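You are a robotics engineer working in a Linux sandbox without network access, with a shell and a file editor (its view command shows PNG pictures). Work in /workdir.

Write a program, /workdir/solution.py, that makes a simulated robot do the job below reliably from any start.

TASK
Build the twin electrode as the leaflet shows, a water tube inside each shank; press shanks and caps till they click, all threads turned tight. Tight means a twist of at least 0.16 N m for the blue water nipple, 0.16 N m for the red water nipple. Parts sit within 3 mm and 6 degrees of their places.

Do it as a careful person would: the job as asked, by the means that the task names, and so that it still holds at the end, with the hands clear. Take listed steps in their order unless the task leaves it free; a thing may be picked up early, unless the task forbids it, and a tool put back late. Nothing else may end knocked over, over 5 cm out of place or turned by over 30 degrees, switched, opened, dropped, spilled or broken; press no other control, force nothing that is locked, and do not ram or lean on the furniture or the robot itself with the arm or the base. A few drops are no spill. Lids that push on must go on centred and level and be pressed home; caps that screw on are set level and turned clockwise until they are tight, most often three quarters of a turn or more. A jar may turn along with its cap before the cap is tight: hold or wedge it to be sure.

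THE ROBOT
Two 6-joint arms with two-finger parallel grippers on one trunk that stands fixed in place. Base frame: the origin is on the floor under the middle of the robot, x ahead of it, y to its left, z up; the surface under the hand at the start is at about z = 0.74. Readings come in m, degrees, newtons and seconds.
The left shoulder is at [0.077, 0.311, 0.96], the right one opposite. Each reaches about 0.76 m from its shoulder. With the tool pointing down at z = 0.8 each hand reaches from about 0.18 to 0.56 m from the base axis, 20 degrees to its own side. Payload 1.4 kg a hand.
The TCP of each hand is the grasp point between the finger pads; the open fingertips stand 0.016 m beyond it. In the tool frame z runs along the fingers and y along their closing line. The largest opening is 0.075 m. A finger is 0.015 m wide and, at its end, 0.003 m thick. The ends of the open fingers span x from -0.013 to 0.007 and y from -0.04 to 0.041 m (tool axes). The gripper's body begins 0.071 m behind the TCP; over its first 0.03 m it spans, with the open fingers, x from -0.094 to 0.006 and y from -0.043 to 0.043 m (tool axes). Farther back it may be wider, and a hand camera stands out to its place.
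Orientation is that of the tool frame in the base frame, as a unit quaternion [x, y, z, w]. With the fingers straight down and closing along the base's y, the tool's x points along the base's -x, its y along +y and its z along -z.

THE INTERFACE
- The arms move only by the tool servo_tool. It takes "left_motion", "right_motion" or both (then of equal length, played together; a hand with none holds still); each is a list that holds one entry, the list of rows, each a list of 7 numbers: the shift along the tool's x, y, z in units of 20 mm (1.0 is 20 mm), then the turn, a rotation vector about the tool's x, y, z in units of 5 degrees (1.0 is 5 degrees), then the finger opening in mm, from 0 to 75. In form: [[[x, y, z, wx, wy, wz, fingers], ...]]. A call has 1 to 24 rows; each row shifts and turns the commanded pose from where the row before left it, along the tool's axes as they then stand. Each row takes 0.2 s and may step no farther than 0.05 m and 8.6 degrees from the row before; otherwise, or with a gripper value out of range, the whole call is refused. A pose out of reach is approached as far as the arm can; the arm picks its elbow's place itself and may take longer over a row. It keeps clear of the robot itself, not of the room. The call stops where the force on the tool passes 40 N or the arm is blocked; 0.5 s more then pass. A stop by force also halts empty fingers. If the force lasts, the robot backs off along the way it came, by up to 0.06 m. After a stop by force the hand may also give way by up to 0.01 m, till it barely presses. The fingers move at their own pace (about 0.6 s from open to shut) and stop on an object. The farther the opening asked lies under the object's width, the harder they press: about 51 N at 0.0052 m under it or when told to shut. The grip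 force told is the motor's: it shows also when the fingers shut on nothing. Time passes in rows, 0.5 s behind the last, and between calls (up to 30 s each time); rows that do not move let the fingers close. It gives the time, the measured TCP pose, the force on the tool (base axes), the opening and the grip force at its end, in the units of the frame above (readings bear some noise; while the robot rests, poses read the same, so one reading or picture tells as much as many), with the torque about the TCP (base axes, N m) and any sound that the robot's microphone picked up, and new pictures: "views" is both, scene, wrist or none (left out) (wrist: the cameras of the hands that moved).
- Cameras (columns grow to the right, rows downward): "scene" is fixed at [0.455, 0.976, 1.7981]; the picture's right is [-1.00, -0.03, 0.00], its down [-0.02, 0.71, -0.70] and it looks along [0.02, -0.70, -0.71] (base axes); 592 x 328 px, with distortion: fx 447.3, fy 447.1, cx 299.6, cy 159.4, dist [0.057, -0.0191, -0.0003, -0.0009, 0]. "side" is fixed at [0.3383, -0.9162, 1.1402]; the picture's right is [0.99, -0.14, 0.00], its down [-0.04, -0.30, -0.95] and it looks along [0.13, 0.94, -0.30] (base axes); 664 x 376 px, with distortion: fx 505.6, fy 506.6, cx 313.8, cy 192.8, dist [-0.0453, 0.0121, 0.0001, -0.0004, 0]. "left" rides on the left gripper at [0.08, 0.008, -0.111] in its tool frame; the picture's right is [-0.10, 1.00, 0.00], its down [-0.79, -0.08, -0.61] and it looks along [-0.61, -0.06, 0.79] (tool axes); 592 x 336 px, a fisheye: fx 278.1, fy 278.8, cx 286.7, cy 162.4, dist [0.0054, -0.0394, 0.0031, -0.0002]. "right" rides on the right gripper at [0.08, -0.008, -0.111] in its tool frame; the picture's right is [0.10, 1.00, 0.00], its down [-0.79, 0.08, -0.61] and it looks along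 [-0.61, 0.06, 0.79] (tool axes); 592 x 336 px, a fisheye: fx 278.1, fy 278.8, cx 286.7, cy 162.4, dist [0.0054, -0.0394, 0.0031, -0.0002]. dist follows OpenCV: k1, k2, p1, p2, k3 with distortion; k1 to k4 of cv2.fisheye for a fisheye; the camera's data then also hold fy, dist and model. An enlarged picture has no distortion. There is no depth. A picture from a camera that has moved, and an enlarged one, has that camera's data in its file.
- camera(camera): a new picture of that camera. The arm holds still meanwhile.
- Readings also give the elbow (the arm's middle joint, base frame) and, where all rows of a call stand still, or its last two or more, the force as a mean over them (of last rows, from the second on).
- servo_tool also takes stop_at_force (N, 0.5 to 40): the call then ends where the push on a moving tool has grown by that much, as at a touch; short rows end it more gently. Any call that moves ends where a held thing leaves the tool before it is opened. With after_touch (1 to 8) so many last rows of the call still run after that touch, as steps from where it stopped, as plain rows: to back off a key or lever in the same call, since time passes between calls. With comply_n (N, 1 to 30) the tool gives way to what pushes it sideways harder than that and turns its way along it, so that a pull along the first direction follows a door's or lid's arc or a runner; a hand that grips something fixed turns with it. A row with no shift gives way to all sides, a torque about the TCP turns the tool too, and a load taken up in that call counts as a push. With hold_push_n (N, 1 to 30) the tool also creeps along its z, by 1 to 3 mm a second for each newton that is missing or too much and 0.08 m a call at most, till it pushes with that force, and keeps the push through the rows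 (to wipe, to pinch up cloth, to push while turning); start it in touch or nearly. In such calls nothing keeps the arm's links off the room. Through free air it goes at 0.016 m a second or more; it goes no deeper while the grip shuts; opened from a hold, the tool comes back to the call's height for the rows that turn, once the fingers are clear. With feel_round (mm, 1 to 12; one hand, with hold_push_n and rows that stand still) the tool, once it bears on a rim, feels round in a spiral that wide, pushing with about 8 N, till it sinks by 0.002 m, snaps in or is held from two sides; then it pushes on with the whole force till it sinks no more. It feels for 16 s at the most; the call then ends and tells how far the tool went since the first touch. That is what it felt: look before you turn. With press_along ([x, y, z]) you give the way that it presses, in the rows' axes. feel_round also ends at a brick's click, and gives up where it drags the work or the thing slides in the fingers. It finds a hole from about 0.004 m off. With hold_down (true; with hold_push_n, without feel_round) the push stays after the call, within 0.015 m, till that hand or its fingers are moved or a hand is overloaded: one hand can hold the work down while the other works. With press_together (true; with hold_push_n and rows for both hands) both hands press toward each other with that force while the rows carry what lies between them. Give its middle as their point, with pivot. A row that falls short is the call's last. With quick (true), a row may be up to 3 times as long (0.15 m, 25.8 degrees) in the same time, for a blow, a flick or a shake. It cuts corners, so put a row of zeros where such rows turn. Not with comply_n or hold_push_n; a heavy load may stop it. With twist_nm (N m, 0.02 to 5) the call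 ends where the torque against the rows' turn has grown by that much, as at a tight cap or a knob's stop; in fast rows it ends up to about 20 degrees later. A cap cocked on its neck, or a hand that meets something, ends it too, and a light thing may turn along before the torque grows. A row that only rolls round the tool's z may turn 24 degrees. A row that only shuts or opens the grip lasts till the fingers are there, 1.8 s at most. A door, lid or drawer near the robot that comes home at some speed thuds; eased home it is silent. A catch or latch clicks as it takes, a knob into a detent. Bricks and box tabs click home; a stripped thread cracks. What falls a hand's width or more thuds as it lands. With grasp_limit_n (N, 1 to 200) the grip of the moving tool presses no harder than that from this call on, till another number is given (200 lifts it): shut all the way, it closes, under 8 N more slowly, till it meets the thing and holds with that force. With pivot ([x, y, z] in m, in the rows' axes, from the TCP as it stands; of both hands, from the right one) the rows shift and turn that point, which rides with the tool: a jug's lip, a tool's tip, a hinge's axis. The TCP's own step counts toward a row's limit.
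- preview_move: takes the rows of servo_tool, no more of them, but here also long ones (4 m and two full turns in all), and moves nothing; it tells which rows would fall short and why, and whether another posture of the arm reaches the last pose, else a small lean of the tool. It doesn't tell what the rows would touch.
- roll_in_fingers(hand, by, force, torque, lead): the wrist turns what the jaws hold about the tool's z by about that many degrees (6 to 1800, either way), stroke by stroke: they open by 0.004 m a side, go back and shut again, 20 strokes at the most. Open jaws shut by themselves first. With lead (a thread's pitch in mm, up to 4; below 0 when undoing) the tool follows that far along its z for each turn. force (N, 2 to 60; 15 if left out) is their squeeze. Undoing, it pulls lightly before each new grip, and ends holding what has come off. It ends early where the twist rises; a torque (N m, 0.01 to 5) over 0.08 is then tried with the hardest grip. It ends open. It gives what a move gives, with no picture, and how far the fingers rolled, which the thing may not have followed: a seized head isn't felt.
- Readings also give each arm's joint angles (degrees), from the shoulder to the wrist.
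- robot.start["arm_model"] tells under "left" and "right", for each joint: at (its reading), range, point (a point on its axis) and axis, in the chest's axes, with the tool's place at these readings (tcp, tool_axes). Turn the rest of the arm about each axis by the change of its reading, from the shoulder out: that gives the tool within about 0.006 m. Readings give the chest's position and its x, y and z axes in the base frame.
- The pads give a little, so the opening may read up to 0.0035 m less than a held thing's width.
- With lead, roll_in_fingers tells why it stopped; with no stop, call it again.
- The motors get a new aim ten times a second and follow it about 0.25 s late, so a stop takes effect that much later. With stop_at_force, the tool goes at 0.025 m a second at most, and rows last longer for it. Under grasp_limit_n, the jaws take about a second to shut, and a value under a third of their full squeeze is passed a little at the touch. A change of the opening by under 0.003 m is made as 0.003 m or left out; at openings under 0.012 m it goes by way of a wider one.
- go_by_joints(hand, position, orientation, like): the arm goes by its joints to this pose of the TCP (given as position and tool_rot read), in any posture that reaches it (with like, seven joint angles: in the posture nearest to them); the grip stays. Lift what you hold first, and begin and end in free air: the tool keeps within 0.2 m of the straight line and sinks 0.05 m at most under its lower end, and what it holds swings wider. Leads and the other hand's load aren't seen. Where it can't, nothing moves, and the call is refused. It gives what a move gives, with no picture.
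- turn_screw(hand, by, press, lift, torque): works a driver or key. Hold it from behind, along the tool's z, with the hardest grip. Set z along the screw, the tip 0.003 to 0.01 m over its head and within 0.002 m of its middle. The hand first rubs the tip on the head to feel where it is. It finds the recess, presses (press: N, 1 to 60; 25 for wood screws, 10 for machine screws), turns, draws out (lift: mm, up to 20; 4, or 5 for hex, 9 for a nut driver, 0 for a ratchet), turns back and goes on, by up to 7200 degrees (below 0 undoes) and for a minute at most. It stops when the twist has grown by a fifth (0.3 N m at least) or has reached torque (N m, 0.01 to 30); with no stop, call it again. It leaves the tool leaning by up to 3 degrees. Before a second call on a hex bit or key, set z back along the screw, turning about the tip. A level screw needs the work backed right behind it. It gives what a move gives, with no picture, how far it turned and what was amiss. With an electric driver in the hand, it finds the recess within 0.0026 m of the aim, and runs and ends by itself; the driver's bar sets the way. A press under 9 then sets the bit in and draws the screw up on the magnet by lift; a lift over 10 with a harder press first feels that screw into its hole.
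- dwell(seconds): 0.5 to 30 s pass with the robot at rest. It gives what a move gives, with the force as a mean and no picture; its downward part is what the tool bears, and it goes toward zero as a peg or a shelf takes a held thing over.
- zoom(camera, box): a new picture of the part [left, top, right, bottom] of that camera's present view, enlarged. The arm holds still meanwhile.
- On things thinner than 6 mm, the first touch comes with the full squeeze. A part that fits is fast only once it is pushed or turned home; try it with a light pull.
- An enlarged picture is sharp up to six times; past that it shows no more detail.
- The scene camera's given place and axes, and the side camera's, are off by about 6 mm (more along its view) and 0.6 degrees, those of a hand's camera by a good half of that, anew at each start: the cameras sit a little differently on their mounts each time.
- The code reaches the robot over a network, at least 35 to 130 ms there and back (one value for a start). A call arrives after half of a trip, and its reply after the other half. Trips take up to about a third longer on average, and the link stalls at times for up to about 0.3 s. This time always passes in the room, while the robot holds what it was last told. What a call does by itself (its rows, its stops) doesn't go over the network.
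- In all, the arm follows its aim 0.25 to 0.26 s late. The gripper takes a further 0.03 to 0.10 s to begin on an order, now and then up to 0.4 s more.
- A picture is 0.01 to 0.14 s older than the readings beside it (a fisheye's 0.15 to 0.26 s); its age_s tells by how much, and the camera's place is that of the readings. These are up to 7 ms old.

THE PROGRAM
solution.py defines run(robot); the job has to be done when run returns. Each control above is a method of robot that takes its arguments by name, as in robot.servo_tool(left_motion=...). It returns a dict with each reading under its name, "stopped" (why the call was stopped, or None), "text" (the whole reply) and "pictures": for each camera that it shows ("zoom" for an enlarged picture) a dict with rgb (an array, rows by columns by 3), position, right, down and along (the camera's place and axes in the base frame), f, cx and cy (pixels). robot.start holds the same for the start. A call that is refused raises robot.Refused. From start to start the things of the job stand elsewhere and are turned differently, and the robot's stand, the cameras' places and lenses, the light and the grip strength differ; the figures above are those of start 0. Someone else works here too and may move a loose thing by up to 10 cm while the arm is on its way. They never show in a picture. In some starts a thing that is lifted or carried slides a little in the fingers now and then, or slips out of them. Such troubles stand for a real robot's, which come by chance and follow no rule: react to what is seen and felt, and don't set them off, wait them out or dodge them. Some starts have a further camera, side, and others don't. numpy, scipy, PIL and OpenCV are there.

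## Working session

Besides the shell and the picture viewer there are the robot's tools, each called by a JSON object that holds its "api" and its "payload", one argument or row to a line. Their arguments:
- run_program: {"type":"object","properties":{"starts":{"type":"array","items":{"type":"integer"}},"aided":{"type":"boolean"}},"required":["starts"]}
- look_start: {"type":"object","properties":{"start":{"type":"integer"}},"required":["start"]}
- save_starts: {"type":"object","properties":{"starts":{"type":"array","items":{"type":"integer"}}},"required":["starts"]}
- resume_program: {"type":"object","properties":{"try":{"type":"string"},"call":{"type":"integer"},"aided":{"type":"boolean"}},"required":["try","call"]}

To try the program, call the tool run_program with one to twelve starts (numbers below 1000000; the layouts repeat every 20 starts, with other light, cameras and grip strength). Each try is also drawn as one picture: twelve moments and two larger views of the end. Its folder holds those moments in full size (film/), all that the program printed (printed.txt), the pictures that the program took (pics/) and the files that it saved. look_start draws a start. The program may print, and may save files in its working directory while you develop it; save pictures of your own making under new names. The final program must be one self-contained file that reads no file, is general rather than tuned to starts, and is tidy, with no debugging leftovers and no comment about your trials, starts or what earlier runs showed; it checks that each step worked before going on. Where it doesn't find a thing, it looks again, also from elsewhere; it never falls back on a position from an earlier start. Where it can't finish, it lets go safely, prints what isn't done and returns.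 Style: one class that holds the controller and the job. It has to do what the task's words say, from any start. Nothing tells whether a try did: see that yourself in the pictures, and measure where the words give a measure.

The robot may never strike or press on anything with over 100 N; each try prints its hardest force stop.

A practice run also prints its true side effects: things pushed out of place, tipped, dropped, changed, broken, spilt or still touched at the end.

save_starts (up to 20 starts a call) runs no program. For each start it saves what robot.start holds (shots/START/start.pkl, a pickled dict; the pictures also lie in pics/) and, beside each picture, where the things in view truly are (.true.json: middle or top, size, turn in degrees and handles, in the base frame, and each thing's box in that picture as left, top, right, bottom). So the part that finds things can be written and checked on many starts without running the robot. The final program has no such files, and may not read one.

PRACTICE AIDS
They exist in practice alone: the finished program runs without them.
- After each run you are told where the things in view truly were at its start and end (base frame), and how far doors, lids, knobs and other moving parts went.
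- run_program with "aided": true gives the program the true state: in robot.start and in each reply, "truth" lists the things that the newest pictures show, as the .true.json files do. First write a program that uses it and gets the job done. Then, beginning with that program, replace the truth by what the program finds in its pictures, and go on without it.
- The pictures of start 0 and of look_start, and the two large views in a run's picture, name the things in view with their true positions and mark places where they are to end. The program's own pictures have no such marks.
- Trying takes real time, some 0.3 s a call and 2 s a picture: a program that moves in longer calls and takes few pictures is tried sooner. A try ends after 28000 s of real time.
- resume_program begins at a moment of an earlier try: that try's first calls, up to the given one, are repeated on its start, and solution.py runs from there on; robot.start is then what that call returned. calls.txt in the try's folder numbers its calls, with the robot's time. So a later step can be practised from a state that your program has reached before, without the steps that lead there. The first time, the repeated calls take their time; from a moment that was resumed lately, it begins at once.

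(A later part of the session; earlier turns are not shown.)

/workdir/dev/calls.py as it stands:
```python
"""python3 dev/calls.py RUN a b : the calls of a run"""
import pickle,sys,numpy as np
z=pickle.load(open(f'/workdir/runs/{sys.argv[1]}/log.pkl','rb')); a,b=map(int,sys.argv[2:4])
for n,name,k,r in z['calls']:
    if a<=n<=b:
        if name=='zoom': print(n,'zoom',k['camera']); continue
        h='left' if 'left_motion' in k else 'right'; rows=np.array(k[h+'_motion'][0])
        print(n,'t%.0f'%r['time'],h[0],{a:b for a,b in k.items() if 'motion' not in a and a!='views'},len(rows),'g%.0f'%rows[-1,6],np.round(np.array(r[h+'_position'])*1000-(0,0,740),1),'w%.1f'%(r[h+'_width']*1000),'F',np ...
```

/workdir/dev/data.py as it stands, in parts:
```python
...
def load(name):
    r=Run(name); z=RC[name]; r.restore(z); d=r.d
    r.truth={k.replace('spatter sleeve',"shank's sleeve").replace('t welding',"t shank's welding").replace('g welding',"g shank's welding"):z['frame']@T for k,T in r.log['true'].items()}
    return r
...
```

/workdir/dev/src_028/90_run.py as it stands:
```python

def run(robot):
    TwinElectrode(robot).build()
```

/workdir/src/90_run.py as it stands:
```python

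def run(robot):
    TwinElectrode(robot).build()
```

```bash
cd /workdir/dev; python3 calls.py 028_start109 690 712 j | cut -c1-220; python3 calls.py 028_start110 712 733 j | cut -c1-220; python3 - <<'E'
import glob,pickle,numpy as np,re
for f in sorted(glob.glob('/workdir/runs/02[78]*/notes.txt')):
    z=None; name=''
    for l in open(f):
        if 'STEP' in l: name=l.split('STEP')[1].strip()
        if '  press ' in l and 'shank set' in name:
            z=z or {c[0]:c for c in pickle.load(open(f.replace('notes.txt','log.pkl'),'rb'))['calls']}
            n=int(l[1:l.index(' ')]); k=z[n][2]; h='left' if 'left_motion' in k else 'right'
            P=[np.array(z[i][3][h+'_position'])*1000 for i in (n-2,n-1,n)]
            print(f.split('/')[3],name[:5],h[0],' '.join(l.split()[3:]),'F',[np.round(z[i][3][h+'_ft_force']).astype(int).tolist() for i in (n-2,n-1,n)],'dP',np.round(P[1]-P[0],1),np.round(P[2]-P[0],1),len(k[h+'_motion'][0]))
E
```

```text
690 t1256 r {} 2 g75 [ 442.3 -146.2  163. ] w75.0 F [0. 0. 0.] M [0.01, 0.02, -0.05] [ 10  11   0 124   4  49 -40]  []
691 t1257 l {'grasp_limit_n': 200} 2 g0 [526.2  22.1  89. ] w19.0 F [ 0.  0. -0.] M [-0.04, -0.03, 0.01] [32 56  0 57 44 96  7]  []
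692 zoom left
693 zoom right
694 t1262 l {} 9 g0 [526.   21.1  89.9] w19.0 F [ 2. -1. -0.] M [0.04, 0.02, 0.0] [32 56  0 56 45 96  7]  []
695 t1266 l {} 16 g0 [522.9  22.2  84.9] w19.0 F [-0.  1. 21.] M [-0.14, 0.13, 0.05] [32 57  0 56 45 96  8]  ['heard']
696 t1269 l {} 12 g0 [525.5  20.7  87.8] w18.9 F [-4.  3. -2.] M [-0.02, 0.01, 0.06] [32 57  0 56 45 96  8]  ['heard']
697 zoom left
698 zoom right
699 t1272 l {} 8 g0 [526.1  20.   89.2] w18.9 F [ 2.  0. -1.] M [0.02, -0.01, 0.0] [32 57  0 55 45 96  8]  []
700 t1276 l {} 16 g0 [520.4  23.8  81.9] w18.9 F [-3.  2. 25.] M [-0.37, -0.23, 0.08] [32 58  0 55 46 96  8]  ['heard']
701 t1279 l {} 15 g0 [525.6  21.1  87.4] w18.9 F [-7.  5. -1.] M [-0.02, -0.08, 0.04] [32 58  0 54 46 96  8]  ['heard']
702 zoom left
703 zoom right
704 t1283 l {} 9 g0 [526.1  19.8  89.2] w18.9 F [ 0.  0. -0.] M [-0.01, 0.02, -0.01] [32 58  0 54 46 96  9]  []
705 t1285 l {} 8 g0 [526.2  20.3  89.2] w18.9 F [-0.  0.  0.] M [0.02, 0.0, 0.02] [32 57  0 55 46 96  8]  []
706 t1289 l {} 16 g0 [525.7  22.   87.4] w18.9 F [ 1. -0.  1.] M [-0.11, -0.18, 0.04] [32 58  0 54 46 96  9] stopped in row 16 (left hand): the arm was blocked; the comm ['heard']
707 t1290 l {} 1 g0 [525.7  21.8  87.4] w18.9 F [-4.  2. -1.] M [0.04, 0.07, 0.09] [32 57  0 54 46 96  9]  []
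708 zoom left
709 zoom right
710 t1293 l {} 2 g30 [525.1  22.5  86.5] w29.8 F [ 0. -0.  1.] M [-0.01, -0.04, 0.02] [32 57  0 55 46 96  9]  []
711 t1295 l {} 5 g30 [504.7  33.2 107.1] w29.8 F [ 1.  0. -1.] M [-0.05, -0.02, -0.03] [32 52  0 60 49 96  9]  []
712 zoom left
712 t1311 r {} 13 g75 [ 445.  -138.8  158.1] w74.9 F [ 1. -1.  0.] M [0.02, 0.05, -0.04] [ 11  13   0 122   6  50 -37]  []
713 t1312 r {} 2 g75 [ 445.  -138.6  158.2] w74.9 F [ 1. -0.  1.] M [0.0, 0.01, -0.01] [ 11  13   0 122   6  50 -37]  []
714 t1313 l {'grasp_limit_n': 200} 2 g0 [522.4  21.   87.4] w19.0 F [-1.  1.  1.] M [-0.01, -0.08, 0.03] [31 54  0 62 40 94 10]  []
715 zoom left
716 zoom right
717 t1316 l {} 9 g0 [522.9  20.1  88.9] w19.0 F [ 1. -1. -1.] M [0.06, 0.04, -0.04] [32 54  0 61 41 94 10]  []
718 t1320 l {} 16 g0 [519.7  21.3  81.7] w19.0 F [ 0.  0. 20.] M [-0.15, -0.11, 0.05] [32 55  0 61 41 94 11]  ['heard']
719 t1323 l {} 12 g0 [522.3  20.3  85.7] w18.9 F [-5.  3.  0.] M [-0.05, 0.01, 0.02] [31 54  0 61 41 94 11]  ['heard']
720 zoom left
721 zoom right
722 t1326 l {} 8 g0 [523.3  20.3  87.7] w18.9 F [-1.  0.  0.] M [0.01, 0.04, 0.01] [31 55  0 59 42 94 11]  []
723 t1330 l {} 16 g0 [517.8  23.2  78.8] w18.9 F [-0. -0. 26.] M [-0.07, 0.01, 0.21] [31 55  0 60 42 94 12]  ['heard']
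724 t1334 l {} 14 g0 [522.1  21.4  85.7] w18.9 F [-4.  3. -0.] M [-0.03, -0.06, 0.03] [31 55  0 60 42 94 12]  ['heard']
725 zoom left
726 zoom right
727 t1338 l {} 9 g0 [522.4  21.   86.2] w18.7 F [-0.  1. -0.] M [0.0, 0.01, -0.02] [31 55  0 59 42 94 12]  []
728 t1342 l {} 16 g0 [521.9  20.8  85.2] w18.6 F [ 1. -2.  3.] M [0.02, -0.16, 0.02] [31 56  0 58 43 94 13] stopped in row 16 (left hand): the arm was blocked; the comm ['heard']
729 t1343 l {} 1 g0 [522.1  20.7  85.9] w18.6 F [ 2. -2.  3.] M [0.15, 0.13, 0.02] [31 56  0 58 43 94 13]  []
730 zoom left
731 zoom right
732 t1346 l {} 2 g30 [522.1  21.   85.7] w29.6 F [ 2. -1.  1.] M [-0.02, 0.02, -0.02] [31 56  0 59 43 94 13]  []
733 t1348 l {} 5 g30 [502.2  29.6 107. ] w29.6 F [ 6. -3. -0.] M [0.01, 0.03, -0.01] [32 50  0 63 46 94 13]  []
027_start44 long  l 21 snap tilt 17.0 F [[3, -1, -1], [-5, 2, 17], [8, -2, 0]] dP [-2.3  0.4 -4.4] [-0.1 -0.6 -0.7] 10
027_start44 short l 21 snap tilt 18.0 F [[0, 1, -2], [-3, 0, 20], [-10, 5, 0]] dP [-2.2  0.5 -5.2] [-1.  -1.2 -1.7] 10
027_start51 long  l 21 snap tilt 17.0 F [[1, -1, -2], [-2, 3, 20], [-4, 3, 0]] dP [-2.5  1.5 -4.1] [-0.4 -0.2 -1.5] 10
027_start51 short l 21 snap tilt 26.0 F [[-1, 2, -2], [0, 0, 20], [-6, 3, -3]] dP [-2.7  2.5 -5.9] [-0.3  0.3 -3.4] 12
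027_start55 long  l 21 snap tilt 17.0 F [[2, -1, -2], [-2, 2, 19], [6, -2, 0]] dP [-1.8  1.2 -5.1] [ 0.2 -0.1 -1.6] 10
027_start55 short l 21 snap tilt 26.0 F [[-8, 5, 0], [-5, 3, 20], [-8, 4, 1]] dP [-3.1  2.5 -5.1] [-0.8 -0.8 -1.5] 12
027_start56 long  l 21 snap tilt 25.0 F [[-2, 0, -2], [0, -1, 19], [5, -2, 1]] dP [-1.7  2.  -6.1] [ 1.1  1.  -1.1] 12
027_start56 short r 21 snap tilt 26.0 F [[2, 2, -1], [1, -1, 20], [-7, -4, -4]] dP [-3.3  0.2 -6.5] [-0.5  0.5 -2. ] 12
027_start57 long  l 21 snap tilt 18.0 F [[0, 0, -2], [0, -1, 20], [0, 0, 0]] dP [-0.9  1.6 -5.3] [ 0.5  1.  -1.7] 9
027_start57 short l 21 snap tilt 18.0 F [[-1, 0, -1], [-2, 1, 20], [8, -4, 0]] dP [-1.6  1.5 -5.3] [ 0.   0.6 -1. ] 10
027_start58 long  l 21 snap tilt 25.0 F [[-1, 1, -2], [1, -1, 18], [-8, 5, 0]] dP [-1.6  1.7 -9.2] [-0.5 -0.4 -3.6] 12
027_start58 short r 21 snap tilt 26.0 F [[-2, 0, -2], [-4, -3, 18], [-5, -3, 1]] dP [-3.8 -0.9 -7.6] [-0.5  0.6 -2.5] 12
027_start61 long  l 21 snap tilt 18.0 F [[-2, 0, -1], [-2, 1, 18], [3, -1, 0]] dP [-2.6  0.5 -5.2] [-0.3 -0.2 -1. ] 10
027_start61 short l 21 snap tilt 18.0 F [[1, 1, 0], [-5, 3, 19], [-5, 2, 0]] dP [-2.3  0.8 -5.7] [-0.3 -0.4 -1.7] 10
027_start62 long  l 21 snap tilt 10.0 F [[0, 2, -1], [0, 2, 19], [5, 2, 0]] dP [-0.4 -0.9 -1.9] [-0.1  0.7 -1.3] 5
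027_start62 short l 21 snap tilt 10.0 F [[-1, 0, -2], [0, 0, 20], [-2, -1, 0]] dP [-0.7 -0.1 -2. ] [ 0.   1.1 -0.9] 6
027_start70 long  l 21 snap tilt 17.0 F [[3, -2, -1], [0, -1, 19], [2, -1, 0]] dP [-1.1  2.  -5.1] [ 0.5  0.6 -1.3] 10
027_start70 short l 21 snap tilt 25.0 F [[-1, 2, -2], [-2, 2, 20], [10, -5, 0]] dP [-2.7  1.7 -6.6] [-0.7 -0.8 -1.1] 12
027_start73 long  r 21 snap tilt 18.0 F [[-1, 0, -2], [1, 0, 19], [-5, -2, -1]] dP [-1.3 -0.1 -6.2] [-0.3  0.8 -1.7] 10
027_start73 short r 21 snap tilt 18.0 F [[0, -1, -1], [0, 0, 19], [-5, -2, -2]] dP [-2.  -1.1 -7.2] [-0.4 -0.3 -2.6] 10
027_start94 long  l 21 snap tilt 18.0 F [[-2, 1, -1], [-3, 2, 18], [-10, 5, -1]] dP [-1.1  1.9 -8. ] [ 0.5  0.4 -1.6] 11
027_start94 short r 21 snap tilt 26.0 F [[-3, -2, -3], [-3, -1, 20], [-4, -1, -4]] dP [-4.3 -1.8 -7.7] [-1.   0.4 -5.4] 12
028_start100 long  l 21 snap tilt 26.0 F [[0, 0, -2], [0, 0, 20], [-8, 4, -2]] dP [-2.5  1.1 -6.8] [-0.1 -0.1 -1.9] 12
028_start100 short r 21 snap tilt 26.0 F [[0, -1, -2], [0, 0, 20], [-2, -2, 0]] dP [-2.5 -0.4 -7.9] [-0.4  0.4 -2.1] 12
028_start101 long  l 21 snap tilt 18.0 F [[0, -1, -2], [-4, 1, 18], [-5, 3, -2]] dP [-1.2  2.1 -5.5] [ 0.2 -0.5 -1.9] 10
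028_start101 short l 21 snap tilt 17.0 F [[-1, 1, -1], [1, 0, 20], [-10, 5, 0]] dP [-2.2  1.6 -6.4] [-0.7 -0.2 -2.5] 10
028_start103 long  l 21 snap tilt 18.0 F [[-2, 1, -2], [-3, 0, 17], [-5, 2, 0]] dP [-2.   0.  -6.8] [-0.3 -0.1 -2.5] 9
028_start103 short l 21 snap tilt 18.0 F [[-1, 0, -1], [2, -1, 19], [-8, 4, -1]] dP [-1.8 -0.7 -6. ] [ 0.2  0.7 -1.9] 10
028_start105 long  r 21 snap tilt 18.0 F [[2, 1, -1], [-4, -2, 16], [-8, -5, -2]] dP [-1.6 -0.5 -6.5] [ 0.   0.3 -1.5] 10
028_start105 short r 21 snap tilt 17.0 F [[0, 0, -2], [-1, 0, 20], [0, 0, 0]] dP [-1.9 -0.6 -6.6] [-0.7  0.8 -1.9] 10
028_start106 long  l 21 snap tilt 26.0 F [[-2, 1, -1], [-4, 3, 19], [-9, 6, 0]] dP [-2.5  0.8 -6.2] [-0.4 -1.2 -2.3] 12
028_start106 short r 21 snap tilt 17.0 F [[2, 1, 0], [-1, -1, 17], [6, 3, 1]] dP [-0.6 -0.6 -9.2] [-0.1  0.2 -1.7] 10
028_start107 long  l 21 snap tilt 18.0 F [[-1, 0, -2], [2, -1, 19], [-8, 3, 0]] dP [-1.2  2.1 -5.6] [ 0.4  1.2 -2.6] 10
028_start107 short l 21 snap tilt 17.0 F [[-3, 1, -2], [-3, 0, 20], [-7, 3, -2]] dP [-1.8  1.6 -6.1] [ 0.   0.  -2.3] 10
028_start108 long  l 21 snap tilt 18.0 F [[1, 0, -1], [-5, 0, 17], [4, -1, -2]] dP [-2.2  1.3 -5.8] [-0.2 -0.4 -1. ] 9
028_start108 short l 21 snap tilt 18.0 F [[0, 1, -2], [-6, 2, 18], [-4, 3, 0]] dP [-1.9 -0.2 -5.8] [-0.1 -0.8 -1.8] 10
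028_start109 long  l 21 snap tilt 19.0 F [[1, 0, -1], [-6, 3, 19], [0, 0, -1]] dP [-1.7  0.9 -4. ] [ 0.4  0.  -1. ] 10
028_start109 short l 21 pop tilt 26.0 F [[2, -1, 0], [0, 1, 21], [-4, 3, -2]] dP [-3.1  1.1 -5. ] [-0.5 -0.4 -2.1] 12
028_start109 short l 26 pop tilt 25.0 F [[2, 0, -1], [-3, 2, 25], [-7, 5, -1]] dP [-5.7  3.8 -7.3] [-0.5  1.1 -1.8] 15
028_start109 short l 30 snap tilt 25.0 F [[0, 0, 0], [1, 0, 1], [-4, 2, -1]] dP [-0.5  1.7 -1.8] [-0.5  1.5 -1.8] 1
028_start110 long  l 21 snap tilt 17.0 F [[0, 0, -2], [1, 0, 19], [-6, 3, -1]] dP [-1.4  0.9 -5.7] [ 0.3  0.3 -2.2] 10
028_start110 short l 21 pop tilt 25.0 F [[1, -1, -1], [0, 0, 20], [-5, 3, 0]] dP [-3.2  1.2 -7.2] [-0.6  0.2 -3.2] 12
028_start110 short l 26 pop tilt 25.0 F [[-1, 0, 0], [0, 0, 26], [-4, 3, 0]] dP [-5.5  2.9 -8.9] [-1.2  1.1 -2. ] 14
028_start110 short l 30 snap tilt 24.0 F [[0, 1, 0], [1, -2, 3], [2, -2, 3]] dP [-0.5 -0.2 -1. ] [-0.3 -0.3 -0.3] 1
028_start111 long  l 21 snap tilt 18.0 F [[-1, 1, -2], [2, 0, 20], [-10, 5, 0]] dP [-2.4  0.9 -4.1] [ 0.5  0.7 -1.9] 10
028_start111 short l 21 snap tilt 26.0 F [[1, -1, -1], [0, 1, 21], [-10, 6, -1]] dP [-1.9  3.  -4.4] [-0.5 -0.4 -1.7] 12
028_start112 long  l 21 snap tilt 19.0 F [[1, 0, -2], [1, 0, 19], [-9, 4, -2]] dP [-2.5  0.2 -7. ] [ 0.1  1.2 -3.8] 10
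028_start112 short l 21 snap tilt 26.0 F [[-2, 1, -2], [0, 0, 21], [7, -4, 0]] dP [-2.9  0.4 -5.8] [-0.6 -1.7 -1. ] 12
028_start119 long  l 21 snap tilt 18.0 F [[1, 0, -1], [0, 0, 19], [-1, -1, 0]] dP [-1.4  0.1 -6.4] [ 0.2  0.8 -1.5] 10
028_start119 short l 21 snap tilt 17.0 F [[2, -1, 0], [-4, 1, 18], [5, -3, 0]] dP [-2.2 -0.4 -6.9] [-0.7 -0.5 -1.1] 10
```

```bash
cd /workdir; ls; ls dev dev/src; wc -l dev/src/*.py; cat dev/build.py
```

```text
dev
pics
runs
shots
solution.py
src
start0
dev:
bad.pkl
base_exp.py
build.py
cal1.py
cal2.py
cal3.py
cal3f.py
cal_0.pkl
cal_1.pkl
cal_12.pkl
cal_9.pkl
calls.py
col.pkl
col.py
common.py
crop.py
data.py
debug.py
det.py
drift.py
e.py
ed.py
epi.py
epi2.py
fing.pkl
fing.py
fric.py
fric2.py
gauge.py
gauge2.pkl
gauge2.py
hand.py
hgeo.py
hgeo2.py
hgeo3.py
hm.py
hm2.py
holder0.py
holders.pkl
idn.py
kin0.py
lay.py
lay2.py
ll.py
m.py
n.sh
off.py
pgeo.py
plot.py
push.py
pv.py
recal.pkl
recal.py
recal2.pkl
sag.py
sag2.py
sag3.py
sgeo.py
sheet.py
sheet_scene0.png
sheet_scene1.png
sheet_side0.png
sheet_side1.png
show.py
show2.py
src_028
sv.py
sv2.py
sv3.py
t.png
t1.py
t2.png
t3.py
t4.py
t5.py
t6.py
t7.py
t8.py
t9.py
tail_data.py
tail_fine.py
tail_run.py
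tail_x.py
tile.py
top.py
tr.py
tw.py
verr.pkl
vis1.py
yaw.py
yaw2.py
"""python3 dev/build.py [tail]  -> solution.py (with a dev tail) or the final text"""
import sys,glob
def text(tail=None):
    s=''.join(open(f).read() for f in sorted(glob.glob('/workdir/src/*.py')))
    if tail: s+='\n\n'+open('/workdir/dev/debug.py').read()+'\n\n'+open(f'/workdir/dev/tail_{tail}.py').read()
    return s
if __name__=='__main__':
    s=text(sys.argv[1] if len(sys.argv)>1 else None); compile(s,'solution.py','exec'); open('/workdir/solution.py','w').write(s); print(len(s.splitlines()),'lines')ls: cannot access 'dev/src': No such file or directory
wc: 'dev/src/*.py': No such file or directory
```

```bash
cd /workdir; cat dev/src/00_head.py dev/src/10_motion.py
```

```text
cat: dev/src/00_head.py: No such file or directory
cat: dev/src/10_motion.py: No such file or directory
```

```bash
cd /workdir; cat dev/src/50_handle.py
```

```text
cat: dev/src/50_handle.py: No such file or directory
```

```bash
cd /workdir; cat dev/src/60_job.py dev/src/90_run.py
```

```text
cat: dev/src/60_job.py: No such file or directory
cat: dev/src/90_run.py: No such file or directory
```

```bash
cd /workdir; wc -l src/*.py; cat src/00_head.py src/10_motion.py
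```

```text
   153 src/00_head.py
   112 src/05_shapes.py
   275 src/10_motion.py
   228 src/20_see.py
   152 src/25_calibrate.py
   144 src/30_find.py
   199 src/35_locate.py
   258 src/40_plan.py
   389 src/50_handle.py
   141 src/60_job.py
     3 src/90_run.py
  2054 total
"""Builds the twin electrode with two soft arms, guided by their cameras.

Lengths are in mm and angles in degrees. The world frame is the base frame, moved up to the table top.
A pose is a 4 x 4 matrix. A part's frame has its origin in the middle of its lower end and z along its axis.
"""
import itertools
import math
import re
from types import SimpleNamespace as Record

import cv2
import numpy as np
from scipy.optimize import least_squares
from scipy.spatial import ConvexHull
from scipy.spatial.transform import Rotation

RAD = math.pi / 180
TABLE = np.array([0.0, 0.0, 740.0])
HANDS = ('left', 'right')

# The arm: for each joint its place in the frame of the joint before, and its axis.
SHOULDERS = {'left': (60, 300, 220), 'right': (60, -300, 220)}
JOINTS = (((0, 0, 0), 2), ((20, 0, 0), 1), ((0, 0, 264), 1), ((-60, 0, 245), 1), ((0, 0, 74), 0), ((0, 0, 0), 2))
TCP = np.array([44.0, 0.0, 166.3])
LOWEST = np.array([-120, -60, 32, -83, -83, -113])
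HIGHEST = np.array([120, 110, 168, 83, 83, 113])
STIFFNESS = np.array([75, 75, 80, 14, 14, 14]) * 1000 * RAD     # N mm per degree
SHAKE = np.array([0.6, 1, -1, 1, 1, 1])       # a way to shake the joints that moves the TCP little
MOST_TRIM = np.array([12, 12, 12, 3, 3, 3])

TILTS = (-58, -50, -42, -34, -20, -10, 0, 10, 18, 26, 34, 42, 48, 53, 57, 63, 70, 80, 90)      # of a grip, to a part's axis
PAD = 2.5               # how far the middle of the finger pads lies beside the TCP
APPROACH = 40.0         # the straight way along the fingers, to a part and away from it
STEP_UP = np.array([0.0, 0.0, 15.0])

# The holder, in its own frame: x away from the robot, y toward the blue end.
HOLDER_TOP = 52.0
HOLES = {'blue': 90.0, 'long': 33.0, 'short': -33.0, 'red': -90.0}

# Each colour as a few shades: mean and spread of log(R/G), log(B/G) and log(G), taken relative to the green table.
SHADES = {
    'table': (((0.02, 0.01, -0.1), (0.05, 0.04, 0.3)), ((0.04, 0.01, -0.6), (0.07, 0.05, 0.35))),
    'red': (((1.25, 0.02, -0.85), (0.35, 0.11, 0.45)), ((1.75, -0.3, -1.65), (0.35, 0.18, 0.4))),
    'blue': (((-0.35, 0.73, -0.75), (0.2, 0.18, 0.4)), ((-0.05, 0.7, -0.2), (0.12, 0.14, 0.3))),
    'brass': (((0.5, -0.45, -0.4), (0.12, 0.18, 0.75)), ((0.27, -0.57, -0.6), (0.11, 0.2, 0.35)),
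              ((0.75, -0.85, -0.5), (0.13, 0.3, 0.35))),
    'copper': (((0.58, 0.06, -0.3), (0.09, 0.05, 0.4)), ((0.3, -0.08, -0.6), (0.15, 0.07, 0.3)),
               ((0.4, 0.13, 0.3), (0.09, 0.05, 0.25)), ((0.85, -0.08, -1.1), (0.25, 0.1, 0.6))),
    'bronze': (((0.8, -0.25, -0.2), (0.09, 0.08, 0.25)), ((0.7, -0.35, -0.7), (0.25, 0.12, 0.3)),
               ((0.52, -0.06, 0.1), (0.16, 0.11, 0.35))),
    'white': (((0.34, 0.18, 0.2), (0.05, 0.04, 0.35)), ((0.23, 0.09, -0.4), (0.07, 0.05, 0.5))),
    'black': (((0.36, 0.25, -0.9), (0.05, 0.05, 0.35)), ((0.1, 0.08, -1.5), (0.17, 0.11, 0.45)),
              ((0.32, 0.2, -0.3), (0.05, 0.04, 0.4))),
}


def pose(shift=(0, 0, 0), turn=(0, 0, 0)):
    """The pose with this place and this rotation vector."""
    matrix = np.eye(4)
    matrix[:3, :3] = cv2.Rodrigues(np.array(turn, float) * RAD)[0]
    matrix[:3, 3] = shift
    return matrix


def inverse(matrix):
    result = np.eye(4)
    result[:3, :3] = matrix[:3, :3].T
    result[:3, 3] = -matrix[:3, 3] @ matrix[:3, :3]
    return result


def apply(matrix, points):
    return np.asarray(points, float) @ matrix[:3, :3].T + matrix[:3, 3]


def turn_of(matrix):
    return Rotation.from_matrix(matrix[:3, :3]).as_rotvec() / RAD


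def about(point, shift=(0, 0, 0), turn=(0, 0, 0)):
    """The motion that turns about a point and then shifts."""
    return pose(np.add(point, shift), turn) @ pose(np.negative(point))


def leaning(place, heading, tilt):
    """The tool pose whose fingers point down, swung by tilt toward heading, with the camera underneath."""
    return pose(place, (0, 0, heading)) @ pose(turn=(0, 180 - tilt, 0))


def euler(axes, *angles):
    """The rotations about some moving axes for all combinations of their angles, as poses."""
    turns = Rotation.from_euler(axes, list(itertools.product(*angles)), degrees=True).as_matrix()
    poses = np.tile(np.eye(4), (len(turns), 1, 1))
    poses[:, :3, :3] = turns
    return poses


def bearing(vector):
    return math.atan2(vector[1], vector[0]) / RAD


def unit(vector):
    return vector / (np.linalg.norm(vector, axis=-1, keepdims=True) + 1e-12)


def ring(radius, z, y=0.0, sides=32):
    angle = np.arange(sides) * 2 * np.pi / sides
    return np.c_[radius * np.cos(angle), y + radius * np.sin(angle), np.full(sides, z)]


def turned(*profile, sides=32):
    """The corners of a convex body of revolution, from (height, radius) pairs."""
    return np.vstack([ring(radius, z, sides=sides) for z, radius in profile])


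def box(xs, ys, zs, chamfer=0.0):
    cut = np.array([chamfer, -chamfer])
    return np.array([*itertools.product(xs + cut, ys, zs), *itertools.product(xs, ys + cut, zs)], float)


def solid(pieces, marks=(), spacing=2.0):
    """A shape made of convex (colour, corners) pieces, with their planes and with points along all edges.

    marks are (closed line, normal) pairs: rims of holes and borders of labels on the faces.
    """
    planes, lines = [], []
    for index, (_, corners) in enumerate(pieces):
        hull = ConvexHull(corners)
        planes.append(np.unique(hull.equations.round(5), axis=0))
        normal = hull.equations[:, :3]
        for face, corner in zip(*np.nonzero(hull.neighbors > np.arange(len(normal))[:, None])):
            other = hull.neighbors[face, corner]
            cosine = normal[face] @ normal[other]
            if cosine < 0.9999:
                ends = corners[np.delete(hull.simplices[face], corner)]
                lines.append([*ends[0], *ends[1], *normal[face], *normal[other], cosine < 0.72, index])
    for loop, normal in marks:
        lines += [[*a, *b, *normal, *normal, True, -1] for a, b in zip(loop, np.roll(loop, 1, axis=0))]
    lines = np.array(lines, float)
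    counts = np.ceil(np.linalg.norm(lines[:, 3:6] - lines[:, :3], axis=1) / spacing).astype(int)
    share = np.concatenate([(np.arange(count) + 0.5) / count for count in counts])[:, None]
    lines = np.repeat(lines, counts, axis=0)
    points = lines[:, :3] * (1 - share) + lines[:, 3:6] * share
    corners = np.vstack([corners for _, corners in pieces])
    centre = (corners.min(0) + corners.max(0)) / 2
    skin = np.vstack([corners, points])
    skin = skin[np.unique(np.round(skin / (2 * spacing)), axis=0, return_index=True)[1]]
    return Record(pieces=pieces, planes=np.vstack(planes), starts=np.cumsum([0] + [len(p) for p in planes[:-1]]),
                  points=points, tangents=unit(lines[:, 3:6] - lines[:, :3]), normals=lines[:, 6:12].reshape(-1, 2, 3),
                  crease=lines[:, 12] > 0, piece=lines[:, 13].astype(int), sharp=np.ones(len(points), bool), skin=skin,
                  spare=0.0, centre=centre, radius=np.linalg.norm(corners - centre, axis=1).max())


    # ------------------------------------------------------------------ kinematics

    @staticmethod
    def frames(arm, angles):
        """The frames of the six joints and of the tool."""
        frame, chain = pose(SHOULDERS[arm.name]), []
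        for (shift, axis), angle in zip(JOINTS, angles):
            frame = frame @ pose(shift, np.eye(3)[axis] * angle)
            chain.append(frame)
        return chain + [frame @ pose(TCP)]

    def tool_at(self, arm, angles):
        return self.frames(arm, angles)[-1]

    @staticmethod
    def angles_for(arm, tool):
        """The joint angles for one or many tool poses; the elbow is straight where a pose lies too far away."""
        x, y, z = (tool[..., :3, 3] - tool[..., :3, :3] @ TCP - SHOULDERS[arm.name]).T
        swing = np.arctan2(y, x)
        cos, sin = np.cos(swing), np.sin(swing)
        across = cos * tool[..., 1, :].T - sin * tool[..., 0, :].T
        pitch = np.arctan2(cos * tool[..., 0, 2] + sin * tool[..., 1, 2], tool[..., 2, 2]) % (2 * np.pi)
        out, up = np.hypot(x, y) - 20 - 74 * np.sin(pitch), z - 74 * np.cos(pitch)
        upper, fore = 264, math.hypot(60, 245)
        bend = np.arccos(np.clip((out ** 2 + up ** 2 - upper ** 2 - fore ** 2) / (2 * upper * fore), -1, 1))
        shoulder = np.arctan2(out, up) - np.arctan2(fore * np.sin(bend), upper + fore * np.cos(bend))
        elbow = bend + math.atan2(60, 245)
        return np.array([swing, shoulder, elbow, pitch - shoulder - elbow, -np.arcsin(np.clip(across[2], -1, 1)),
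                         np.arctan2(across[0], across[1])]).T / RAD

    def slack(self, arm, tool):
        """How many degrees the joints stay inside their ranges at one or many true tool poses."""
        angles = self.angles_for(arm, tool)
        read = angles - arm.offsets
        return np.minimum(np.minimum(angles, read) - LOWEST, HIGHEST - np.maximum(angles, read)).min(axis=-1)

    # ------------------------------------------------------------------ moving

    def read(self, reply):
        """Takes in the readings of a reply. An arm's bias is what its camera has shown of their error at this spot."""
        self.reply = reply
        for name, arm in self.arms.items():
            arm.reading = pose(np.multiply(reply[name + '_position'], 1000) - TABLE)
            arm.reading[:3, :3] = Rotation.from_quat(reply[name + '_tool_rot']).as_matrix()
            arm.angles = self.angles_for(arm, arm.reading) + arm.offsets
            arm.pose = pose(arm.bias) @ self.tool_at(arm, arm.angles)
            arm.width = reply[name + '_width'] * 1000
            arm.force, arm.moment = (np.array(reply[name + key]) for key in ('_ft_force', '_moment'))
            if arm.load:
                arm.load.pose = arm.pose @ arm.load.in_hand

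    def listen(self, reply):
        """Keeps the last sound of a push fit: 'snap' as it goes home, 'pop' as it comes loose."""
        for sound in re.findall(r'\b(pop|snap|click)\b', reply['text']):
            self.sound = 'pop' if sound == 'pop' else 'snap'
        return reply

    def send(self, arm, targets, **options):
        """Steps the tool through poses given as the robot reads them. Returns why it stopped early, or None.

        Fast joints would leave the true hand behind its readings, so steps that turn a joint far are divided.
        """
        way = [arm.aim, *targets]
        counts = np.abs(np.diff(self.angles_for(arm, np.array(way)), axis=0))[:, :3].max(axis=1) / 7
        targets = [step for a, b, count in zip(way, way[1:], counts) for step in self.between(a, b, 48, 8.4, count)]
        for first in range(0, len(targets), 24):
            way = [arm.aim, *targets[first:first + 24]]
            steps = [inverse(a) @ b for a, b in zip(way, way[1:])]
            rows = [[*(step[:3, 3] / 20).tolist(), *(turn_of(step) / 5).tolist(), float(arm.opening)] for step in steps]
            self.read(self.listen(self.robot.servo_tool(**{arm.name + '_motion': [rows]}, views='none', **options)))
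            arm.aim = way[-1]
            stop = self.reply['stopped'] or next((key for key in self.reply if 'out of reach' in key), None)
            if stop:
                arm.aim, arm.stopped = arm.reading, True
                return stop
        return None

    def move(self, arm, targets, **options):
        """Like send, for a way that must not end early."""
        stop = self.send(arm, targets, **options)
        if stop:
            raise RuntimeError(f'the {arm.name} arm was stopped: {stop}')

    @staticmethod
    def between(start, end, stride, swing=8.0, least=1):
        """Poses along the straight way from start to end, without start."""
        shift, turn = end[:3, 3] - start[:3, 3], turn_of(inverse(start) @ end)
        count = math.ceil(max(np.linalg.norm(shift) / stride, np.linalg.norm(turn) / swing, least, 1))
        return [pose(shift * k / count) @ start @ pose(turn=turn * k / count) for k in range(1, count + 1)]

    def aim_for(self, arm, tool, push=0.0):
        """The pose to ask for, so that the soft joints bear their load at a true pose and push down with a force."""
        angles, point = self.angles_for(arm, pose(-arm.bias) @ tool), apply(tool, (0, 0, 10))
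        force = (0, 0, (arm.load.weight if arm.load else 0) - push)
        torques = [np.cross(frame[:3, axis], point - frame[:3, 3]) @ force
                   for frame, (_, axis) in zip(self.frames(arm, angles), JOINTS)]
        aim = self.tool_at(arm, angles - arm.offsets + torques / STIFFNESS)
        return about(aim[:3, 3], arm.trim[:3], arm.trim[3:]) @ aim

    def glide(self, arm, tool, stride=10.0):
        """Moves the tool straight to a true pose."""
        self.move(arm, self.between(arm.aim, self.aim_for(arm, tool), stride))

    def shake(self, arm, aim):
        """Goes to a pose as the robot reads it, with a fading shake that frees the joints from friction."""
        shakes = self.angles_for(arm, aim) + np.outer((0.5, -0.45, 0.4, -0.3, 0.2, -0.1, 0, 0), SHAKE)
        self.move(arm, self.between(arm.aim, aim, 6)[:-1] + [self.tool_at(arm, angles) for angles in shakes])

    def settle(self, arm, tool, tolerance=0.5, tries=5, blocked=False):
        """Moves to a true pose nearby; what the tool misses is added to its aim as a trim.

        With blocked, something may hold the tool up, and its height is left as it comes.
        """
        if self.slack(arm, tool) < -10:
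            raise RuntimeError(f'the {arm.name} arm does not reach that far')
        for _ in range(tries):
            self.shake(arm, self.aim_for(arm, tool))
            miss = np.r_[(tool - arm.pose)[:3, 3] * (1, 1, not blocked), turn_of(tool @ inverse(arm.pose))]
            if np.linalg.norm(miss[:3] * (1, 1, 0.5)) < tolerance:
                break
            arm.trim = np.clip(arm.trim + 0.7 * miss, -MOST_TRIM, MOST_TRIM)

    def settle_free(self, arm, tool):
        """Settles an empty hand in free air. What it misses there is the drift of the summed steps."""
        self.settle(arm, tool, 1.2, 3)
        arm.aim, arm.trim = about(arm.aim[:3, 3], -arm.trim[:3], -arm.trim[3:]) @ arm.aim, np.zeros(6)

    def take_stock(self, arm):
        """After a stop, or if the tool is far from its aim, learns in free air what the robot truly aims at."""
        if arm.stopped or np.linalg.norm((arm.aim - arm.reading)[:3, 3]) > 11:
            self.shake(arm, arm.aim)
            arm.aim, arm.stopped = arm.reading, False

    def relax(self, arm):
        """Aims where the tool is, so that it presses no more."""
        self.send(arm, self.between(arm.aim, self.aim_for(arm, arm.pose), 10))

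    def grip(self, arm, opening, **options):
        """Sets the fingers and waits until they are there."""
        arm.opening = min(75.0, opening)
        self.move(arm, [arm.aim] * 2, **options)

    def sweep(self, arm, start, end, stride=40.0, swing=8.0):
        """Joint angles along the way on which all joints turn evenly from start to end, without start."""
        count = 1
        while True:
            way = np.linspace(start, end, count + 1)
            tools = [self.tool_at(arm, angles) for angles in way]
            steps = [inverse(a) @ b for a, b in zip(tools, tools[1:])]
            over = max(np.abs(way[1] - way[0])[:3].max() / 6.9, *(np.linalg.norm(step[:3, 3]) / stride for step in steps),
                       *(np.linalg.norm(turn_of(step)) / swing for step in steps))
            if over <= 1:
                return list(way[1:])
            count = math.ceil(count * over)

    def raised(self, arm, tool, height):
        """Joint angles with the tool at least this high, and drawn in as far as that needs."""
        inward = unit(np.r_[np.subtract(SHOULDERS[arm.name], tool[:3, 3])[:2], 0])
        for pull in (0, 20, 50, 100, -50, -100):
            lifted = pose(inward * pull + (0, 0, height - tool[2, 3])) @ tool
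            if height > tool[2, 3] and self.slack(arm, lifted) > -2:
                return self.angles_for(arm, lifted)
        return self.angles_for(arm, tool)

    def route(self, arm, tool, margin):
        """The corners of a low way to a true pose that keeps a margin to everything, or None."""
        room, opening, known = self.obstacles(arm), max(arm.width, arm.opening), {}

        def free(place):
            return self.clearance(room, place, opening, arm.load, arm)

        ends = [(place[:3, 3], free(place) - 2) for place in (arm.pose, tool)]

        def clear(place):
            allowed = [gap + 0.15 * max(0, np.linalg.norm(place[:3, 3] - at) - 30) for at, gap in ends]
            return free(place) >= min(margin, *allowed)

        def passable(start, end):
            key = *start, *end
            if key not in known:
                known[key] = all(clear(self.tool_at(arm, angles)) for angles in self.sweep(arm, start, end, 12, 5))
            return known[key]

        home = self.angles_for(arm, self.rest_pose(arm))
        for detour, height, *backs in itertools.product(([], [home]), (0, 70, 110, 150, 190, 230, 280), (0, 50), (0, 50)):
            first, last = (place @ pose((0, 0, -back)) for place, back in zip((arm.pose, tool), backs))
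            if all(self.slack(arm, place) > 0 for place, back in zip((first, last), backs) if back):
                corners = [arm.angles, self.angles_for(arm, first), self.raised(arm, first, height), *detour,
                           self.raised(arm, last, height), self.angles_for(arm, last), self.angles_for(arm, tool)]
                legs = [(a, b) for a, b in zip(corners, corners[1:]) if np.abs(a - b).max() > 0.01]
                if all(passable(*leg) for leg in legs):
                    return [end for _, end in legs]
        return None

    def travel(self, arm, tool):
        """Takes the tool to a true pose, round whatever is in the way; the other arm makes room if it must."""
        other = self.other(arm)
        self.take_stock(arm)
        corners = self.route(arm, tool, 18) if self.apart(arm, tool, self.arm_balls(other, other.angles)) > 60 else None
        if corners is None and not other.load:
            self.rest(other)
        for margin in (18, 10, 3):
            corners = self.route(arm, tool, margin) if corners is None else corners
        if corners is None:
            raise RuntimeError(f'the {arm.name} arm finds no free way')
        arm.trim, arm.bias = np.zeros(6), np.zeros(3)
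        aims = [arm.aim] + [self.aim_for(arm, self.tool_at(arm, corner)) for corner in corners]
        corners = [self.angles_for(arm, aim) for aim in aims]
        self.move(arm, [self.tool_at(arm, step) for a, b in zip(corners, corners[1:]) for step in self.sweep(arm, a, b)])

    def other(self, arm):
        return self.arms[HANDS[arm.name == 'left']]

    @staticmethod
    def rest_pose(arm):
        side = 1 if arm.name == 'left' else -1
        return leaning((250, side * 370, 260), side * 20, 0)

    def resting(self, arm):
        return np.linalg.norm(arm.pose[:3, 3] - self.rest_pose(arm)[:3, 3]) < 30

    def rest(self, arm):
        if not self.resting(arm):
            self.travel(arm, self.rest_pose(arm))

    # ------------------------------------------------------------------ keeping clear

    def things(self):
        """All things whose place is known."""
        things = self.holder, self.trunk, self.leaflet, *self.blocks, *self.parts
        return [thing for thing in things if thing.pose is not None]

    def arm_balls(self, arm, angles):
        """Balls (x, y, z, radius) that enclose the arm from the elbow to the fingertips."""
        chain = self.frames(arm, angles)
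        balls = [(2, (0, 0, 0), 55), (2, (-55, 0, 70), 45), (2, (-60, 0, 150), 45), (3, (0, 0, 0), 55),
                 (4, (0, 0, 0), 45), (4, (-65, 0, 0), 48), (6, (-44, 0, -125), 40), (6, (-44, 0, -65), 72),
                 (6, (-12, 0, -15), 48), (6, (30, 0, -120), 22), (6, (87, 0, -120), 28)]
        return np.array([[*apply(chain[link], centre), radius] for link, centre, radius in balls])

    def obstacles(self, arm, without=()):
        """What an arm has to keep clear of."""
        things = [thing for thing in self.things() if thing is not arm.load and not any(thing is t for t in without)]
        other = self.other(arm)
        return Record(points=np.vstack([apply(thing.pose, thing.shape.skin) for thing in things]),
                      large=[(inverse(thing.pose), thing.shape) for thing in things if thing.shape.radius > 60],
                      balls=self.arm_balls(other, other.angles))

    @staticmethod
    def distance(shape, points):
        """About how far the nearest of some points lies outside a shape, up to 40."""
        points = points[np.linalg.norm(points - shape.centre, axis=1) < shape.radius + 40]
        if not len(points):
            return 40.0
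        heights = points @ shape.planes[:, :3].T + shape.planes[:, 3]
        return min(40.0, np.maximum.reduceat(heights, shape.starts, axis=1).min())

    def gap(self, room, shape, place):
        """How near a shape at a pose comes to the table and the obstacles."""
        skin = apply(place, shape.skin)
        return min((skin[:, 2] + shape.spare).min(), self.distance(shape, apply(inverse(place), room.points)),
                   *(self.distance(large, apply(back, skin)) for back, large in room.large))

    def clearance(self, room, tool, opening, load=None, arm=None):
        """How near the hand comes to anything; with load also the held part, with arm also to the other arm."""
        gap = self.gap(room, self.hand_shape(opening), tool)
        if load:
            gap = min(gap, self.gap(room, load.shape, tool @ load.in_hand))
        return min(gap, self.apart(arm, tool, room.balls)) if arm else gap

    def apart(self, arm, tool, others):
        """How near an arm with its tool at a pose comes to the balls of the other arm."""
        balls = self.arm_balls(arm, self.angles_for(arm, tool))
        return (np.linalg.norm(balls[:, None, :3] - others[:, :3], axis=2) - balls[:, 3:] - others[:, 3]).min() - 10
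```

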